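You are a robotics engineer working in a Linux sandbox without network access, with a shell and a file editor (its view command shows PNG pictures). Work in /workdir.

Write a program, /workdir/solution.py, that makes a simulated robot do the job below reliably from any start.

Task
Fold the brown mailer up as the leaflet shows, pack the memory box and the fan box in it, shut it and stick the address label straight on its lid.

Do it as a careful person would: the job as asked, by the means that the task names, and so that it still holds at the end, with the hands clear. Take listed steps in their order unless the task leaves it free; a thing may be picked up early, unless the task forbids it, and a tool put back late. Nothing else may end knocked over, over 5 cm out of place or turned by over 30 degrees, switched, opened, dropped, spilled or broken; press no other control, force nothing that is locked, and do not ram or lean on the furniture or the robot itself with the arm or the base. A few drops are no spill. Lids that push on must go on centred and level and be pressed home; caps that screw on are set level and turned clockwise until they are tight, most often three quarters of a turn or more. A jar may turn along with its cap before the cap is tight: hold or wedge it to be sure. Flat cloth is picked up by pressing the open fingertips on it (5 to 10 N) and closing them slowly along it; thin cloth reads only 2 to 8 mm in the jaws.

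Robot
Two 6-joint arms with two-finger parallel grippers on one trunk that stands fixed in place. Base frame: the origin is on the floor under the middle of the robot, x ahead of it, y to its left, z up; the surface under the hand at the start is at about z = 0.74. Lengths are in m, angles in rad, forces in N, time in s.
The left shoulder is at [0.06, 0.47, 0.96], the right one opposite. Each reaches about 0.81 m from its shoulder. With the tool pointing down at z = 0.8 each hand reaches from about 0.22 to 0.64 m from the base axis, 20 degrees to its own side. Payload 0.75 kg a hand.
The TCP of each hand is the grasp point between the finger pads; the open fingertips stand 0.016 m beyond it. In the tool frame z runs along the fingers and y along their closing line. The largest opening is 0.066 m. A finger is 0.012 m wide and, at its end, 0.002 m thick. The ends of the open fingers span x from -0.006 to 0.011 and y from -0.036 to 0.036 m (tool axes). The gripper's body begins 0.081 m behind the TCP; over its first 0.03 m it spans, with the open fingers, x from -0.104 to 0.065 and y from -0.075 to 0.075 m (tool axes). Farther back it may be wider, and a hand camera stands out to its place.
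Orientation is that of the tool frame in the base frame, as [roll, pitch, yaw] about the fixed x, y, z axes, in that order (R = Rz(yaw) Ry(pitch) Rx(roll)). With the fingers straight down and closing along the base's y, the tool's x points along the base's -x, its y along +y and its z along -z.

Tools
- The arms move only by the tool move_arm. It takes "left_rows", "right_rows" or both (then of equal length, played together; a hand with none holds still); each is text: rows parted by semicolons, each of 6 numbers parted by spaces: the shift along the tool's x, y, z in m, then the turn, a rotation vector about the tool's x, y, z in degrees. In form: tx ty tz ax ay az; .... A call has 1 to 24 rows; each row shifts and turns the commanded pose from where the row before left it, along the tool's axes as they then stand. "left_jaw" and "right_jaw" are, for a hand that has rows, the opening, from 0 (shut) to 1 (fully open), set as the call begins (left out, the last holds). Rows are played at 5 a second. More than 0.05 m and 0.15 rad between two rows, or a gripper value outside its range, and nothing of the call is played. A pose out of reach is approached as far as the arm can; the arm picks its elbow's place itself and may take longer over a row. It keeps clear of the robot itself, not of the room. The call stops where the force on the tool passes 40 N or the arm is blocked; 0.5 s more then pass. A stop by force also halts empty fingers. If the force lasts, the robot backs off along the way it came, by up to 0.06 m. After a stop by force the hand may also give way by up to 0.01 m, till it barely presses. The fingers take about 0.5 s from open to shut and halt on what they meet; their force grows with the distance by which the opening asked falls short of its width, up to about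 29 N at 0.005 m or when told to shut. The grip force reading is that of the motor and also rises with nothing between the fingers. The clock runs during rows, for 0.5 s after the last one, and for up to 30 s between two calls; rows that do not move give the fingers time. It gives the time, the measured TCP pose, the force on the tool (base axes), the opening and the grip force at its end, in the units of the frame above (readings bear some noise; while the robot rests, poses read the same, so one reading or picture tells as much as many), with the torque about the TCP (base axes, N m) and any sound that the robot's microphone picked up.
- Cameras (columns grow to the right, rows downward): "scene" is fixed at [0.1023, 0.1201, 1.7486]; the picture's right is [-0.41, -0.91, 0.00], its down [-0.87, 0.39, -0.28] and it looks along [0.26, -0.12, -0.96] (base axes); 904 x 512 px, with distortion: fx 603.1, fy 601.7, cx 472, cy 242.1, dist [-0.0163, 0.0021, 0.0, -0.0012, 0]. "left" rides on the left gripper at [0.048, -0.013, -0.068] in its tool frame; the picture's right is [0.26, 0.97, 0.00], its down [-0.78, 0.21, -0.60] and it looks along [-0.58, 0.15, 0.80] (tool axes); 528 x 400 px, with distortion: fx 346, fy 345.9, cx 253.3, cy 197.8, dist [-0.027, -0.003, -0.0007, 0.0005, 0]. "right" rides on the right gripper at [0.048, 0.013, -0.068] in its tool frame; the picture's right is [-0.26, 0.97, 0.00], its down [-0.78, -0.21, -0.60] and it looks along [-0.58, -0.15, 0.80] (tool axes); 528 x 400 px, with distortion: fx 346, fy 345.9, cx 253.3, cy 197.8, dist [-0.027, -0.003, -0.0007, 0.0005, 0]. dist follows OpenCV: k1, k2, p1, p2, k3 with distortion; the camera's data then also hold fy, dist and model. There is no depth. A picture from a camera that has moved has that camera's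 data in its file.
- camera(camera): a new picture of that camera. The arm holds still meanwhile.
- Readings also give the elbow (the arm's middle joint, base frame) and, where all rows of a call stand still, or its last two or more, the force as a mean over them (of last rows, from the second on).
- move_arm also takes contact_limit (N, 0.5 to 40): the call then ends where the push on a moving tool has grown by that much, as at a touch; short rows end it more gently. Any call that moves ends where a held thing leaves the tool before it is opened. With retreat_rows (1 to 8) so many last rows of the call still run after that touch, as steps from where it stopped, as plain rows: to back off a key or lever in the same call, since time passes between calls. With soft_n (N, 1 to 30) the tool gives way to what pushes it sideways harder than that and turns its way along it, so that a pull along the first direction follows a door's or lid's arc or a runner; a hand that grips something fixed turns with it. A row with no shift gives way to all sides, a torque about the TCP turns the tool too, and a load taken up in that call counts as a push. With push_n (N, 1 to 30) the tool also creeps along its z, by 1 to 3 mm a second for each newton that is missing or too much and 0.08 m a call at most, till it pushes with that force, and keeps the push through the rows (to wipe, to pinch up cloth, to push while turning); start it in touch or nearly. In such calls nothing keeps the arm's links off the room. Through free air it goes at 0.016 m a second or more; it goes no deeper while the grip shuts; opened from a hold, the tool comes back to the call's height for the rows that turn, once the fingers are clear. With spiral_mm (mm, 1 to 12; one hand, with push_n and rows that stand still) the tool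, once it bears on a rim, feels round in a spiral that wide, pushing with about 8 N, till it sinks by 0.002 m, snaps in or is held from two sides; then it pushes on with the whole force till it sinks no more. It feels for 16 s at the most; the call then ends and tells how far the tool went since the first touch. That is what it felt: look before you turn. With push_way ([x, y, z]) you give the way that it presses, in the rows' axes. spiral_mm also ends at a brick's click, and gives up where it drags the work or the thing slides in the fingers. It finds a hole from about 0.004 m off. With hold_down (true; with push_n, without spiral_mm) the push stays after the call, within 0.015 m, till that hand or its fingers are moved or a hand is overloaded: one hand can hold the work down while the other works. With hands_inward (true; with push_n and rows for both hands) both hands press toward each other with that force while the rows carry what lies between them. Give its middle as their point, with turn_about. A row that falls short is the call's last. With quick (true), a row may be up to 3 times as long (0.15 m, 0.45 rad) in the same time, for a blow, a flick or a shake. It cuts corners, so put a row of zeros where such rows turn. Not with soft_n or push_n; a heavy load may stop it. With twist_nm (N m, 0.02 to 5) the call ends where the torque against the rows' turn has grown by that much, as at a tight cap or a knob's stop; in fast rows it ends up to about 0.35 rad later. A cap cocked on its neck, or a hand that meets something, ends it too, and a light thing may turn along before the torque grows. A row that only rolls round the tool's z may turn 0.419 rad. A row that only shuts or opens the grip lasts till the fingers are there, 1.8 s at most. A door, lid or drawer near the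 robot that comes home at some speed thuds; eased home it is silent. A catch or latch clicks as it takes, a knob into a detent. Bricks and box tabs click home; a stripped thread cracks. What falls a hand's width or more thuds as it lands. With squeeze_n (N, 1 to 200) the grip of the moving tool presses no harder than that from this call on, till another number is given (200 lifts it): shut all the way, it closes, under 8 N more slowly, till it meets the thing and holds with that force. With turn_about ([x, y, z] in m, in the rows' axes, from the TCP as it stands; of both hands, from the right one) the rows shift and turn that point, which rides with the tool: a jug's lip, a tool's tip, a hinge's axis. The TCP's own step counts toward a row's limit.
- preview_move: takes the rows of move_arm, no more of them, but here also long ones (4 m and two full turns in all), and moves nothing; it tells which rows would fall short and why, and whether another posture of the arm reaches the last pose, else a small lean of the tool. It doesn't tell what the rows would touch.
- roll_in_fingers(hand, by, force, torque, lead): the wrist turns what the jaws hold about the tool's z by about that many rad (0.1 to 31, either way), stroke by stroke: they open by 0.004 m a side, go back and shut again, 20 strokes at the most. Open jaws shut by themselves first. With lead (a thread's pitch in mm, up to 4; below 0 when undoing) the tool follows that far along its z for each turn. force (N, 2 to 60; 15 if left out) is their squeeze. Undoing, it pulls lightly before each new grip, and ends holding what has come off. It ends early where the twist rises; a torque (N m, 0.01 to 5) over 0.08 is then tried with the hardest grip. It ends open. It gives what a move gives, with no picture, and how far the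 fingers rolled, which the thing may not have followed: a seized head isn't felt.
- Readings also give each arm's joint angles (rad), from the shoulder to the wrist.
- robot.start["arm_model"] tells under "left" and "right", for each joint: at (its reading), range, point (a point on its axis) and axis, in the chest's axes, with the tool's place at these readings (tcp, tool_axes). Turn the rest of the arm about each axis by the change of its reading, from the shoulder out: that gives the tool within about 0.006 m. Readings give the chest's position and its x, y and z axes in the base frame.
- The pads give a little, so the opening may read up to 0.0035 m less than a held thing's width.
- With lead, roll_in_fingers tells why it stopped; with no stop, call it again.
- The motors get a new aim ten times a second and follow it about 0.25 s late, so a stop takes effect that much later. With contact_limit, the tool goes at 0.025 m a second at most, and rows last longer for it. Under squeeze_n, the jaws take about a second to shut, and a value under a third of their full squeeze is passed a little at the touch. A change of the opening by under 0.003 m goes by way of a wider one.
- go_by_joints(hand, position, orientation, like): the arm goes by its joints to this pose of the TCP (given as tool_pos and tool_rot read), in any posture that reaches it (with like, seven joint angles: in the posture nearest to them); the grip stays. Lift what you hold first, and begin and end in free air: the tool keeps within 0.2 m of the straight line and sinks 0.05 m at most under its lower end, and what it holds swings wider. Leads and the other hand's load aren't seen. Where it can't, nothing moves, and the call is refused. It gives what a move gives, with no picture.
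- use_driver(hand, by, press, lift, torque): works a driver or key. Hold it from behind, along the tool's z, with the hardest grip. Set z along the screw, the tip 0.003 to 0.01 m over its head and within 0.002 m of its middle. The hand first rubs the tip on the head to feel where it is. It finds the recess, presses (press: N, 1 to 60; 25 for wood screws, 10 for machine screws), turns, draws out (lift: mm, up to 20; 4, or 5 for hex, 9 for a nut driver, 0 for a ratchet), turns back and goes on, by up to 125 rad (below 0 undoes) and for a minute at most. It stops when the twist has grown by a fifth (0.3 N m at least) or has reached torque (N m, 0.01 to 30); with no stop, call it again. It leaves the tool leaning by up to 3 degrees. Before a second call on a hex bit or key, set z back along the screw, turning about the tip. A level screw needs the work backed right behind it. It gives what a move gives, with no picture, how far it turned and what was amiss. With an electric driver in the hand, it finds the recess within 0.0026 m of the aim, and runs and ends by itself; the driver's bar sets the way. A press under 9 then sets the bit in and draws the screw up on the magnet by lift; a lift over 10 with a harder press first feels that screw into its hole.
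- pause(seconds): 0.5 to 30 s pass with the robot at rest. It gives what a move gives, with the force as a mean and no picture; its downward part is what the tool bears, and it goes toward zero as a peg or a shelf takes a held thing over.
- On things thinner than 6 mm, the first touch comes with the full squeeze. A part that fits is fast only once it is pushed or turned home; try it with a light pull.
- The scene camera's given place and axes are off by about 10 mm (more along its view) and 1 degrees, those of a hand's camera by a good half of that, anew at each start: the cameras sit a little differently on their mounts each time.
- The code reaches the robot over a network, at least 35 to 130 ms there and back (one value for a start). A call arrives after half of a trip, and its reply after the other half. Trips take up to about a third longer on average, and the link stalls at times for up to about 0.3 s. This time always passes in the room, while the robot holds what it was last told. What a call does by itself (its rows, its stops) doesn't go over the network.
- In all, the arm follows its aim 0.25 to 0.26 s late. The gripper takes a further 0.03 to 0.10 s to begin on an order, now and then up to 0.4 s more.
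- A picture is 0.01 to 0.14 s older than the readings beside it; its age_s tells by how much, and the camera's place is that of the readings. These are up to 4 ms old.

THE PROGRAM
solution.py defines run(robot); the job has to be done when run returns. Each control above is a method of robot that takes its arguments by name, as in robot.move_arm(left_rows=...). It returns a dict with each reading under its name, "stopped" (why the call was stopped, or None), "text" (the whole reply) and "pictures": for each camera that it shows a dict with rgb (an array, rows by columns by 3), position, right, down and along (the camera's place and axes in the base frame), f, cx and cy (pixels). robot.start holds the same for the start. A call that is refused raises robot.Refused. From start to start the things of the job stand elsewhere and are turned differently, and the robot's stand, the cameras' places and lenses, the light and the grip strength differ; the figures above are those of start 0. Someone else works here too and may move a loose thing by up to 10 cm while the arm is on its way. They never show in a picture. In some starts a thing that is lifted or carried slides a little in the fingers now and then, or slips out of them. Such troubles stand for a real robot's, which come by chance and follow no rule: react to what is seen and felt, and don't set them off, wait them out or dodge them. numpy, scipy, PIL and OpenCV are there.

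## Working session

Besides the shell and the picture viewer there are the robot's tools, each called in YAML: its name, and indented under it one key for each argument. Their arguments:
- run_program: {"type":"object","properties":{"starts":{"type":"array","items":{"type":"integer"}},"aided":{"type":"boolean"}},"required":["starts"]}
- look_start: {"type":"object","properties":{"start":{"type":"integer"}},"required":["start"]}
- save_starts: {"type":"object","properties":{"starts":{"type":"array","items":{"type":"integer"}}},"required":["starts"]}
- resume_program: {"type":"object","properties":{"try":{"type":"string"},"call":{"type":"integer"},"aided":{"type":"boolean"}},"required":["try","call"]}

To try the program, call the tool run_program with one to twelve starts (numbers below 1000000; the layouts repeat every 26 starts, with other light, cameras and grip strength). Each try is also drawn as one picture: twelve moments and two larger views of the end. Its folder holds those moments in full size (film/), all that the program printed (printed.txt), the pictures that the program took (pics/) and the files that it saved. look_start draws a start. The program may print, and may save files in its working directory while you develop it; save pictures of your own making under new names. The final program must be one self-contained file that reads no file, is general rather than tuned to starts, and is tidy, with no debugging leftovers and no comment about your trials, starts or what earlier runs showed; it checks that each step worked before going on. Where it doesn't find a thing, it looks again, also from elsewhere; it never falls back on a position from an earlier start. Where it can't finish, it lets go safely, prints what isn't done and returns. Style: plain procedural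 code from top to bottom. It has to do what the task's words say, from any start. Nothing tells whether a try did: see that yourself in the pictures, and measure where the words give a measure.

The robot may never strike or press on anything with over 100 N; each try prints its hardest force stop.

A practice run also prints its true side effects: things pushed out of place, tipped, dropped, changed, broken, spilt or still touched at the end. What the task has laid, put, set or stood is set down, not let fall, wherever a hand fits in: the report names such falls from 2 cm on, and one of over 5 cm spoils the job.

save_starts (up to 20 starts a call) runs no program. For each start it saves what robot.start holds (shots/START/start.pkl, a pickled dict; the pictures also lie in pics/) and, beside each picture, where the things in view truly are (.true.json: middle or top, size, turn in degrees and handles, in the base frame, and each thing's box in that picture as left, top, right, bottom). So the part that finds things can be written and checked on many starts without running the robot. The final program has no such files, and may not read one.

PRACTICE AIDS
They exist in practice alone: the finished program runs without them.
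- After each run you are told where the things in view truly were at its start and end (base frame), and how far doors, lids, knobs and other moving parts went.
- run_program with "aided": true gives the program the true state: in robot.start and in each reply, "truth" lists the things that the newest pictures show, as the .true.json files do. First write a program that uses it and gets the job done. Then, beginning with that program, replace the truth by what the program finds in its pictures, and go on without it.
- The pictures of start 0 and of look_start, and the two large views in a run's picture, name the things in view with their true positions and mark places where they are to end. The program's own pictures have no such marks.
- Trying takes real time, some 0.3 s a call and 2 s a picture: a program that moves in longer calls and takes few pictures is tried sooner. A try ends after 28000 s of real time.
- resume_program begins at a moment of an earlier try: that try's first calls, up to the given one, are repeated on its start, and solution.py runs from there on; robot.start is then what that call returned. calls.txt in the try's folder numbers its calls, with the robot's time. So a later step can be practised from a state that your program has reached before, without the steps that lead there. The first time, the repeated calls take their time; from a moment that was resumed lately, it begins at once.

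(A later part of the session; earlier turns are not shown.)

```bash
cd /workdir && cat dev/core.py
```

```text
"""Folds the mailer, packs the two boxes, shuts it and sticks the label on.

Lengths are in mm. The world frame is the robot's base frame with z = 0 on the table.
The mailer's frame lies under the middle of its floor: x to the right, y to the lid, z up.
A pose is a 4 x 4 matrix; that of a hand has its origin between the two fingertips.
"""
import re
from contextlib import contextmanager, suppress
from functools import lru_cache
from itertools import islice, permutations, product

import cv2
import numpy as np
from scipy.ndimage import map_coordinates
from scipy.optimize import least_squares
from scipy.spatial import ConvexHull, cKDTree
from scipy.spatial.transform import Rotation

L, R = 'left', 'right'
OTHER = {L: R, R: L}
UP = np.array([0., 0., 1.])


class Failed(Exception):
    """A step of the job that could not be done."""


# ---------------------------------------------------------------- geometry

def unit(v):
    return np.asarray(v, float) / np.linalg.norm(v)


def make(p=(0, 0, 0), rot=None):
    T = np.eye(4)
    T[:3, 3] = p
    if rot is not None:
        T[:3, :3] = rot
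    return T


def shift(x, y, z):
    return make((x, y, z))


def spin(vector):
    return cv2.Rodrigues(np.asarray(vector, float))[0]


def spin_of(T):
    return Rotation.from_matrix(T[:3, :3]).as_rotvec()


def turn(axis, degrees, about=(0, 0, 0)):
    rot = spin(unit(axis) * np.radians(degrees))
    return make(about - rot @ np.asarray(about, float), rot)


def inv(T):
    return make(-T[:3, :3].T @ T[:3, 3], T[:3, :3].T)


def apply(T, points):
    return np.asarray(points, float) @ T[:3, :3].T + T[:3, 3]


def sin(degrees):
    return np.sin(np.radians(degrees))


def cos(degrees):
    return np.cos(np.radians(degrees))


def heading(v):
    return np.degrees(np.arctan2(v[1], v[0]))


def tool(p, roll, tilt=0, toward=0):
    """Fingertips at p with the camera's side facing roll, then tilted to point toward a heading."""
    T = turn((sin(toward), -cos(toward), 0), tilt) @ turn(UP, roll) @ turn((1, 0, 0), 180)
    return make(p, T[:3, :3])


def spot(x, y, yaw):
    return shift(x, y, 0) @ turn(UP, yaw)


def level(T):
    return spot(*T[:2, 3], heading(T[:, 0]))


def above(T, height):
    return shift(0, 0, height) @ T


def behind(T, distance):
    return T @ shift(0, 0, -distance)


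def oblong(left, right, near, far):
    return [(left, near), (right, near), (right, far), (left, far)]


def solid(outline, *heights):
    return np.array([(u, v, z) for z in heights for u, v in outline], float)


def apart(A, B):
    return np.linalg.norm((B - A)[:3, 3])


def askew(A, B):
    return np.degrees(np.linalg.norm(spin_of(inv(A) @ B)))


def through(stops, step, angle):
    """The poses that lead from the first stop through the others, in steps of at most so many mm and degrees."""
    poses = []
    for A, B in zip(stops, stops[1:]):
        n = int(max(1, np.ceil(apart(A, B) / step), np.ceil(askew(A, B) / angle)))
        way, rv = (B - A)[:3, 3] / n, spin_of(inv(A) @ B) / n
        poses += [make(A[:3, 3] + way * i, A[:3, :3] @ spin(rv * i)) for i in range(1, n + 1)]
    return poses


# ---------------------------------------------------------------- the arms

TABLE = 740.
SIDE = {L: -1, R: 1}
SHOULDER = {L: np.array([60., 470., 220.]), R: np.array([60., -470., 220.])}
UPPER_ARM, FOREARM, HAND, BEND = np.hypot(300, 59.55), 300., 199.8, np.arctan2(59.55, 300)
TIP = shift(3.6, 0, 17)
LOW = np.array([-3.02, -1.78, 0.3, -3.02, -1.8, -3.02])
HIGH = np.array([3.02, 1.205, 3.07, 3.02, 2.17, 3.02])
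STIFFNESS = np.array([54., 300., 250., 20., 50., 10.])

now = {}
arm = {L: {}, R: {}}


def about_y(a):
    c, s = np.cos(a), np.sin(a)
    return np.array([[c, 0, s], [0, 1, 0], [-s, 0, c]])


def about_z(a):
    c, s = np.cos(a), np.sin(a)
    return np.array([[c, -s, 0], [s, c, 0], [0, 0, 1]])


def forward(hand, q):
    """The TCP's pose as the robot reckons it from its joints."""
    s = SIDE[hand]
    waist = about_z(s * q[0])
    fore = waist @ about_y(q[1] + q[2])
    rot = fore @ about_z(s * q[3]) @ about_y(q[4]) @ about_z(s * q[5])
    elbow = SHOULDER[hand] + UPPER_ARM * (waist @ about_y(q[1] + BEND))[:, 2]
    return make(elbow + FOREARM * fore[:, 2] + HAND * rot[:, 2], rot)


def backward(hand, T, near):
    """The joints for a TCP pose that lie nearest to the given ones; too far a pose breaks the elbow's limit."""
    s = SIDE[hand]
    w = T[:3, 3] - HAND * T[:3, 2] - SHOULDER[hand]
    d = min(np.linalg.norm(w), UPPER_ARM + FOREARM - 1e-6)
    q0 = s * np.arctan2(w[1], w[0])
    q1 = (np.arctan2(np.hypot(w[0], w[1]), w[2]) - BEND
          - np.arccos((UPPER_ARM ** 2 + d * d - FOREARM ** 2) / (2 * UPPER_ARM * d)))
    q2 = np.pi + BEND - np.arccos((UPPER_ARM ** 2 + FOREARM ** 2 - d * d) / (2 * UPPER_ARM * FOREARM))
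    M = (about_z(s * q0) @ about_y(q1 + q2)).T @ T[:3, :3]
    pitch = np.arccos(np.clip(M[2, 2], -1, 1))
    changes = [np.array([q0, q1, q2, s * np.arctan2(f * M[1, 2], f * M[0, 2]), f * pitch,
                         s * np.arctan2(f * M[2, 1], -f * M[2, 0])]) - near for f in (1, -1)]
    return near + min(((c + np.pi) % (2 * np.pi) - np.pi for c in changes), key=lambda c: c @ c)


def base_error(hand, errors):
    return make(SHOULDER[hand] + errors[12:15], spin([errors[15], errors[16], 0])) @ make(-SHOULDER[hand])


def true_pose(hand, q, errors=None):
    """Where the fingertips really are; errors: camera mount (6), joint offsets (6), arm base (5)."""
    errors = arm[hand]['errors'] if errors is None else errors
    return base_error(hand, errors) @ forward(hand, q + errors[6:12]) @ TIP


def joints_for(hand, T, near=None):
    errors = arm[hand]['errors']
    near = arm[hand]['q'] if near is None else near
    return backward(hand, inv(base_error(hand, errors)) @ T @ inv(TIP), near + errors[6:12]) - errors[6:12]


def mount(hand, errors=None):
    """The camera's pose in the fingertips' frame."""
    errors = arm[hand]['errors'] if errors is None else errors
    stated = arm[hand]['mount']
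    return inv(TIP) @ make(stated[:3, 3] + errors[:3], spin(errors[3:6]) @ stated[:3, :3])


def follow(hand, path, near=None):
    joints = []
    for T in path:
        near = joints_for(hand, T, near)
        joints.append(near)
    return np.array(joints)


def allowed(q):
    return bool(np.all((q > LOW) & (q < HIGH)))


def read_pose(hand):
    reply = now['reply']
    return make(np.array(reply[hand + '_tool_pos']) * 1000 - TABLE * UP,
                Rotation.from_euler('xyz', reply[hand + '_tool_rot']).as_matrix())


def stated_pose(picture):
    axes = Rotation.from_matrix(np.column_stack([picture[key] for key in ('right', 'down', 'along')]))
    return make(np.array(picture['position']) * 1000 - TABLE * UP, axes.as_matrix())


def read_joints(hand):
    return backward(hand, read_pose(hand), np.delete(now['reply'][hand + '_joint angles'], 2))


def where(hand):
    return true_pose(hand, read_joints(hand))


def aim(hand):
    return true_pose(hand, arm[hand]['q'])


def width(hand):
    return now['reply'][hand + '_width'] * 1000


def force(hand):
    return np.array(now['reply'][hand + '_ft_force'])


def lag(q, way):
    """How far the joints stay behind their command, from friction and from the arm's weight."""
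    s, c = np.sin([q[1] + q[2], q[3], q[4]]), np.cos([q[1] + q[2], q[3], q[4]])
    elbow = 3.09 * s[0] + 0.54 * (s[0] * c[2] + c[0] * c[1] * s[2])
    shoulder = 5.82 * np.sin(q[1] + BEND) + elbow
    stick = np.array([4.6, 2.6 + 1.65 * abs(shoulder), 3 * elbow, 3.5, 3, 6.7])
    sag = np.array([0, 2.4 * shoulder + 2, 4.3 * elbow, -8.6 * s.prod(), -2, 0])
    return (stick * way - sag) / 1000


def give(hand, q, push):
    """How far the joints yield when the fingertips push with this force."""
    tips = np.array([(forward(hand, q + dq) @ TIP)[:3, 3] for dq in np.r_[np.eye(6), np.zeros((1, 6))] * 1e-3])
    return (tips[:6] - tips[6]) @ push / STIFFNESS


def take_over(hand):
    arm[hand].update(command=read_joints(hand), q=read_joints(hand), way=np.zeros(6), press=0 * UP, exact=False)


def begin(robot):
    now.update(robot=robot, reply=robot.start, clicks=0)
    for hand in arm:
        arm[hand].update(errors=np.zeros(17), load=np.zeros((0, 3)),
                         mount=inv(read_pose(hand)) @ stated_pose(robot.start['pictures'][hand]))
        take_over(hand)


def commands_for(hand, joints, press):
    a = arm[hand]
    commands = [a['command']]
    for q, push in zip(joints, np.linspace(a['press'], press, len(joints) + 1)[1:]):
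        change = q - a['q'] + give(hand, q, push - a['press'])
        a.update(way=np.clip(a['way'] + 300 * change, -1, 1), q=q, press=push)
        commands.append(np.clip(q + lag(q, a['way']) + give(hand, q, push), LOW - 0.015, HIGH + 0.015))
    a['command'] = commands[-1]
    return commands


def rows_through(hand, commands):
    poses = [forward(hand, q) for q in commands]
    steps = [inv(A) @ B for A, B in zip(poses, poses[1:])]
    return [np.r_[step[:3, 3] / 1000, np.degrees(spin_of(step))] for step in steps]


def rows_needed(hand, first, last):
    count = int(np.abs(last - first).max() / 0.2) + 1
    while any(np.linalg.norm(row[:3]) > 0.042 or np.linalg.norm(row[3:]) > 8.2
              for row in rows_through(hand, np.linspace(first, last, count + 1))):
        count += 1
    return count


def send(commands, jaws, options):
    """Plays joint commands as rows. A stop makes both arms forget their command, and with it their push."""
    steps = {hand: [path[0]] for hand, path in commands.items()}
    for i in range(min(map(len, commands.values())) - 1):
        count = max(rows_needed(hand, *path[i:i + 2]) for hand, path in commands.items())
        for hand, path in commands.items():
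            steps[hand] += list(np.linspace(*path[i:i + 2], count + 1)[1:])
    total = min(map(len, steps.values()))
    for first in range(0, total - 1, 24):
        call = {hand + '_jaw': float(np.clip(gap / 66, 0, 1)) for hand, gap in jaws.items() if not first}
        for hand in steps:
            rows = rows_through(hand, steps[hand][first:first + 25])
            call[hand + '_rows'] = ';'.join(' '.join('%.6f' % v for v in row) for row in rows)
        reply = now['reply'] = now['robot'].move_arm(**call, **options)
        now['clicks'] += str(reply.get('heard')).count('click')
        trouble = reply['stopped'] or next((key for key in reply if 'out of reach' in key), None)
        if trouble and 'held thing' in trouble:
            row = re.search(r'row (\d+)', trouble)
            done = min(first + (int(row[1]) if row else 24), total - 1)
            return send({hand: [read_joints(hand), *steps.get(hand, [arm[hand]['command']] * total)[done:]]
                         for hand in arm}, {}, {})
        if trouble:
            for hand in arm:
                take_over(hand)
            raise Failed(trouble)
    for hand in commands:
        a = arm[hand]
        if abs(read_joints(hand)[3] - a['q'][3]) > np.pi / 2:
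            a.update({key: backward(hand, forward(hand, a[key]), read_joints(hand)) for key in ('q', 'command')})


def play(joints, jaws=None, presses=None, **options):
    """Takes the arms through equally long lists of joint angles."""
    for hand, path in joints.items():
        if not allowed(path):
            raise Failed('the %s arm does not reach' % hand)
    send({hand: commands_for(hand, path, (presses or {}).get(hand, arm[hand]['press']))
          for hand, path in joints.items()}, jaws or {}, options)


def move(hand, *poses, step=35, angle=6.3, jaw=None, press=None, **options):
    play({hand: follow(hand, through([aim(hand), *poses], step, angle))}, None if jaw is None else {hand: jaw},
         None if press is None else {hand: press}, **options)


def grip(hand, gap, **options):
    move(hand, aim(hand), aim(hand), jaw=gap, **options)
    return width(hand)


def bear(hand, newtons):
    move(hand, aim(hand), aim(hand), aim(hand), press=-newtons * UP)


def settle(hand, T, within=1, axes=(1, 1, 1)):
    """Goes to a pose and aims past it by as much as the fingertips fall short."""
    move(hand, T, step=8)
    for _ in range(3):
        short = (T - where(hand))[:3, 3] * axes
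        if np.linalg.norm(short) > within:
            move(hand, make(np.clip(0.8 * short, -4, 4)) @ aim(hand))


def wait(seconds):
    now['reply'] = now['robot'].pause(seconds=seconds)


def slack(joints):
    """Degrees by which the joints stay off their stops, the wrist off straight and the elbow off stretched."""
    return np.degrees(min((joints - LOW).min(), (HIGH - joints).min(), np.abs(joints[:, 4]).min() + 0.02,
                          joints[:, 2].min() - 0.85))


def posture(hand, *poses):
    """The joints at the first pose with the wrist on the side that suits all the poses better."""
    q = joints_for(hand, poses[0])
    both = [joints_for(hand, poses[0], (near + np.pi) % (2 * np.pi) - np.pi)
            for near in (q, q * [1, 1, 1, 1, -1, 1] + [0, 0, 0, np.pi, 0, np.pi])]
    return max(both, key=lambda q: min((HIGH - np.abs(follow(hand, poses, q)))[:, 3:].min(), 0.3) - 0.05 * abs(q[3]))


def reset(hand):
    """Gives the arm its pose outright, after which the commanded pose is known exactly."""
    q = arm[hand]['q'] + lag(arm[hand]['q'], 0)
    T = forward(hand, q)
    now['reply'] = now['robot'].go_by_joints(
        hand=hand, position=list((T[:3, 3] + TABLE * UP) / 1000), like=list(np.insert(q, 2, 0)),
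        orientation=list(Rotation.from_matrix(T[:3, :3]).as_euler('xyz')))
    arm[hand].update(command=q, way=np.zeros(6), exact=True)
```

```bash
cd /workdir && cut -c1-170 runs/061_start43/log.txt | grep -v '^    \|File' | head -70; cat dev/part_7shut.py
```

```text
#470 look 0.82 0.5s moved (-1.1,-4.4,1.4) err (0.3,0.1,-0.1)t0 
  #473 held r(80,-11,73)e(-1,-3,-1)F(2,-3,21)w60.3 rt=94 ri=86
left wing ease 26 -30
  #477 left wing bent l(-97,37,141)e(1,2,-1)F(0,6,-5)w2.0 M(1,2,-1)t0 lw=65
  #484 left wing l(-36,60,128)e(1,0,-1)F(1,-2,3)w18.9 M(1,2,-1)t0 lw=161
#493 look 0.83 0.4s moved (1.6,1.2,-1.2) err (0.1,-0.8,-0.3)t0 lw=96/96 
tuck ease 10 -45
  #497 tuck bent l(-56,30,176)e(0,-1,2)F(-1,-4,8)w1.9 t=99 lw=96
#507 look 0.84 0.5s moved (1.1,1.1,-0.3) err (0.2,0.1,0.4)t0 t=55/58 
  #511 held r(88,-11,75)e(-0,-1,-0)F(3,-1,22)w60.3 M(-1,3,3)t0 t=58
MARK prelid 512 clock 1106 cpu 3 pics 75
  #514 (15, 72) l(-25,46,184)e(-0,4,1)F(4,10,1)w59.4 M(-1,3,3)t0 l=11 t=74
  #515 (42, 82) l(-23,-0,143)e(2,2,3)F(4,7,3)w59.8 M(-1,3,3)t0 b=91 l=30 t=92
  #519 (50, 100) l(-24,-2,121)e(3,6,6)F(3,7,3)w60.5 M(-1,3,3)t0 t=114
  #523 (55, 114) l(-24,1,109)e(3,5,2)F(4,9,-0)w60.7 M(-1,2,4)t0 t=124
  #528 (68, 110) l(-25,-4,96)e(-1,17,13)F(-0,8,10)w61.8 M(-2,-0,5)t0 l=38
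  #530 down l(-26,-4,97)e(-1,36,23)F(-1,12,25)w63.1 M(-1,-10,9)t0 l=28 t=131
  !! 532 {'stopped': 'stopped in row 5 (left hand): the held thing left the tool; the commanded pose is now the measured one'}
#540 look 0.23 0.5s moved (63.0,-62.3,41.4) err (53.2,-30.1,-67.2)t35 f=86/91 b=77/85 l=-11/-9 t=48/86 BAD
#557 look 0.83 0.4s moved (-37.6,14.0,-0.6) err (0.2,7.9,-0.0)t0 f=85/91 BAD
#570 look 0.89 0.4s moved (-2.2,5.8,0.1) err (-0.3,5.0,-0.3)t0 f=87/91 BAD
  #573 held r(86,-14,75)e(-2,-4,0)F(-1,-0,16)w60.2 f=91 b=85 l=-9 t=85
  #575 (15, 72) l(-26,44,190)e(-1,7,9)F(4,8,0)w59.6 l=-6
  #576 (42, 82) l(-25,1,148)e(0,8,10)F(3,6,2)w59.4 l=-2 t=136
  #580 (50, 100) l(-25,-6,119)e(2,9,9)F(4,7,-1)w59.4 l=-6 t=140
  #583 (55, 114) l(-25,-0,106)e(2,7,5)F(4,6,-1)w59.4 l=-15
  #587 (68, 110) l(-25,-10,92)e(1,9,8)F(3,4,0)w59.6 l=-11 t=86
  #589 down l(-24,-34,75)e(1,6,1)F(1,-0,2)w59.6
#598 look 0.77 0.5s moved (0.1,2.1,-0.8) err (1.2,1.2,0.2)t0 l=-12/-11 t=70/67 
  #601 held r(86,-14,75)e(-2,-4,0)F(2,-1,18)w60.0 t=68
  #603 (15, 72) l(-25,38,189)e(-0,6,9)F(3,9,0)w59.9 l=-6 t=83
  #604 (42, 82) l(-24,-1,146)e(1,9,11)F(2,6,2)w59.4 l=-2 t=137
  #608 (50, 100) l(-25,-9,115)e(1,9,8)F(4,7,-1)w59.4 l=-10
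  #612 (55, 114) l(-25,-5,105)e(1,9,8)F(3,7,-1)w59.5 l=-15
  #616 (68, 110) l(-25,-12,89)e(1,10,8)F(4,7,-1)w59.6 l=-11
  #618 down l(-25,-34,75)e(0,5,1)F(1,-0,3)w59.6
#627 look 0.69 0.5s moved (-0.6,2.0,-0.7) err (0.9,1.2,-0.5)t0 l=-13/-11 t=90/67 BAD
  #630 held r(86,-12,75)e(-2,-2,0)F(1,-1,17)w59.9 t=68
  #632 (15, 72) l(-24,44,190)e(1,7,9)F(4,9,-2)w59.5 l=-6 t=85
  #633 (42, 82) l(-25,1,147)e(0,7,9)F(3,8,2)w59.6 l=-3 t=137
  #637 (50, 100) l(-25,-6,118)e(1,9,8)F(3,6,-2)w59.6 l=-9
  #640 (55, 114) l(-25,0,107)e(0,7,5)F(3,5,1)w59.5 l=-15
  #644 (68, 110) l(-24,-11,92)e(1,8,7)F(3,7,-2)w59.9 l=-11 t=88
  #646 down l(-25,-34,74)e(0,6,0)F(1,-1,2)w59.9
#655 look 0.65 0.5s moved (0.4,1.7,-0.5) err (0.5,0.7,0.5)t0 l=-10/-11 t=67/67 
#661 look 0.58 2.9s moved (0.3,1.6,-0.8) err (-7.1,-26.8,-5.8)t28 f=90/91 l=-8/-11 t=128/68 lw=95/62 BAD
<run_path>.Failed: it did not work in several tries



# ---------------------------------------------------------------- packing

LEAN = 9


def in_tray(name):
    """The boxes lie one on the other in the middle, where the wings and the tuck flap pass them."""
    return mailer['pose'] @ shift(0, -4, 3 if name == 'memory box' else 20)


def overhang(name):
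    """How far a box reaches out of the room that is meant for it."""
    return (np.abs(apply(inv(in_tray(name)) @ things[name], SHAPES[name]))[:, :2] - (73.5, 34)).max()


def packing_holds(name, pose):
    return [hold for _, hold in grasps(L, name, pose, (0, 15, -15), SLANTS[:1])]


def fetch(name):
    """Brings a box to where the left hand can take it for packing, or at least nearer to that."""
    def nearer(place):
        return apart(place, MIDDLE) < apart(things[name], MIDDLE) - 50

    for suits, hand in product((lambda place: packing_holds(name, place), nearer), (R, L)):
        if shift_box(hand, name, suits):
            return
    raise Failed('no hand reaches the ' + name)


def lower_in(name, hold):
    """The hand comes down ahead of the folded wing and leans away from the upright lid."""
    end = turn(UP, 0 if hold[0, 0] > 0 else 180)
    place = above(in_tray(name), 4) @ turn((1, 0, 0), LEAN, (0, -24, 0))
    bring_box(L, name, SLANTS[0], hold, place @ shift(0, -12, 92 - place[2, 3]) @ end)
    move(L, place @ shift(0, 0, 70 - place[2, 3]) @ end @ hold, step=8)
    set_down(L, name, hold, place @ end)
    move(L, behind(aim(L), 35))
    note(name, in_tray(name) @ end)


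def straighten(name):
    hold = turn((1, 0, 0), LEAN) @ tool((0, 0, 9), 0)
    T = min(things[name], things[name] @ turn(UP, 180), key=lambda pose: askew(pose, mailer['pose'])) @ hold
    travel(L, behind(T, 80), np.ptp(SHAPES[name][:, 1]) + 11)
    move(L, T, step=10)
    grip(L, 0)
    settle(L, above(in_tray(name) @ inv(T @ inv(hold)) @ where(L), 4))
    grip(L, width(L) + 8)
    move(L, behind(aim(L), 80), step=15)
    note(name, in_tray(name) @ hold @ inv(T) @ things[name])


def pack():
    for name in BOXES:
        while overhang(name) > 0:
            turn_for_packing()
            with attempt():
                if overhang(name) < 30:
                    straighten(name)
                elif not packing_holds(name, things[name]):
                    fetch(name)
                    continue
                elif locate(L, name) and (holds := packing_holds(name, things[name])):
                    lower_in(name, holds[0])
            look()
            locate(L, name)


# ---------------------------------------------------------------- shutting the lid

def bend(name, holds, angle, seconds):
    """Takes a flap of the upright lid between the pads, in the best of these ways, and turns it about its crease."""
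    def poses(hold, first, last):
        return [mailer['pose'] @ T for T in folding(name, hold, {**creases, name: first}, {name: last})]

    hold = max(holds, key=lambda hold: ease(L, poses(hold, 0, angle)[::3], 3, [name]))
    log(name, 'ease %.0f' % ease(L, poses(hold, 0, angle)[::3], 3, [name]), '%.0f' % heading(hold[:, 2]))
    path, rest = poses(hold, creases[name], angle), 0.64 * (angle - 10)
    travel(L, behind(path[0], 55), 40, path)
    move(L, path[0], step=12)
    grip(L, 0)
    move(L, *path)
    tell(name + ' bent', [L])
    wait(seconds)
    move(L, *poses(hold, angle, rest))
    grip(L, 16)
    move(L, behind(aim(L), 55))
    creases[name] = rest


def crease_wing(side):
    """One open finger pushes the wing round; then the jaws pinch it against the lid."""
    def at(u, v):
        toward = 90 + s * np.interp(u, (70, 125), (90, 120))
        tilt = np.interp(u, (45, 125), (62, 40 if side == L else 70))
        return lid @ tool((s * u, v, 128), toward, tilt, toward) @ shift(0, s * 33, 0)

    s, name = SIDE[side], side + ' wing'
    lid = placed('lid') @ inv(panel({**FLAT, 'back': 90}, 'lid'))
    path = [at(82 + 46 * cos(a) + 4 * sin(a), 56.5 - 46 * sin(a) + 6 * cos(a))
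            for a in np.linspace(min(creases[name], 90) - 20, 90, 11)] + [at(u, 14.5) for u in (70, 55, 37)]
    travel(L, behind(path[0], 40), 66, path)
    move(L, *path, step=12)
    grip(L, 20)
    tell(name, [L])
    wait(8)
    grip(L, 66)
    move(L, behind(aim(L), 95), step=15)
    creases[name] = 95


def fold_wing(side, held):
    """The fresh crease is broken in the grip, as a push hard enough for that would turn the tray."""
    s, name = SIDE[side], side + ' wing'
    with attempt(name):
        hold_down(held)
        if creases[name] < 20:
            bend(name, [bite(s * 120, 194, -90 - s * slant, up) for slant in (20, 40, 60) for up in (1, -1)], 65, 1)
        crease_wing(side)


def fold_right_wing():
    while creases['right wing'] < 88:
        turn_right_side_out()
        fold_wing(R, ON_LEFT_WALL)


def lower_lid():
    """One open finger keeps the tuck flap bent in while the other presses the lid down."""
    def at(lid, tuck):
        tip = apply(panel({**creases, 'lid': lid, 'tuck': tuck}, 'tuck'), (-25, 271, 0))
        lean = max(-5, lid - np.degrees(np.arccos((37 * sin(tuck) + 2) / gap)))
        return mailer['pose'] @ tool(tip, 180, lean, 90) @ shift(0, gap / 2, 0)

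    gap = 60
    stages = [(creases['lid'], creases['tuck'] - 8), (15, 72), (42, 82), (50, 100), (55, 114), (68, 110)]
    travel(L, above(at(*stages[0]), 30), gap)
    for first, last in zip(stages, stages[1:]):
        move(L, *[at(*stage) for stage in np.linspace(first, last, 6)], step=12)
        if last[0] > 45:
            settle(L, at(*last), 3)
        tell(last, [L])
    move(L, mailer['pose'] @ tool((-25, -10, 70), 180, -8, 90) @ shift(0, -gap / 2, 0), step=3, angle=3)
    bear(L, 8)
    tell('down', [L])
    wait(8)
    let_up()
    move(L, above(aim(L), 40), step=5, press=0 * UP)
    creases.update({'lid': 90, 'tuck': 90})


def shut():
    while creases['lid'] + creases['back'] < 173:
        fold_right_wing()
        turn_for_packing()
        if creases['left wing'] < 88:
            fold_wing(L, ON_RIGHT_WALL)
        elif creases['tuck'] < 45:
            with attempt('tuck'):
                hold_down(ON_RIGHT_WALL)
                bend('tuck', [bite(-56, 277, toward, up) for toward in (-20, -32, -45) for up in (1, -1)], 100, 7)
        else:
            with attempt('lid', 'tuck'):
                hold_down(BY_RIGHT_WALL)
                lower_lid()
```

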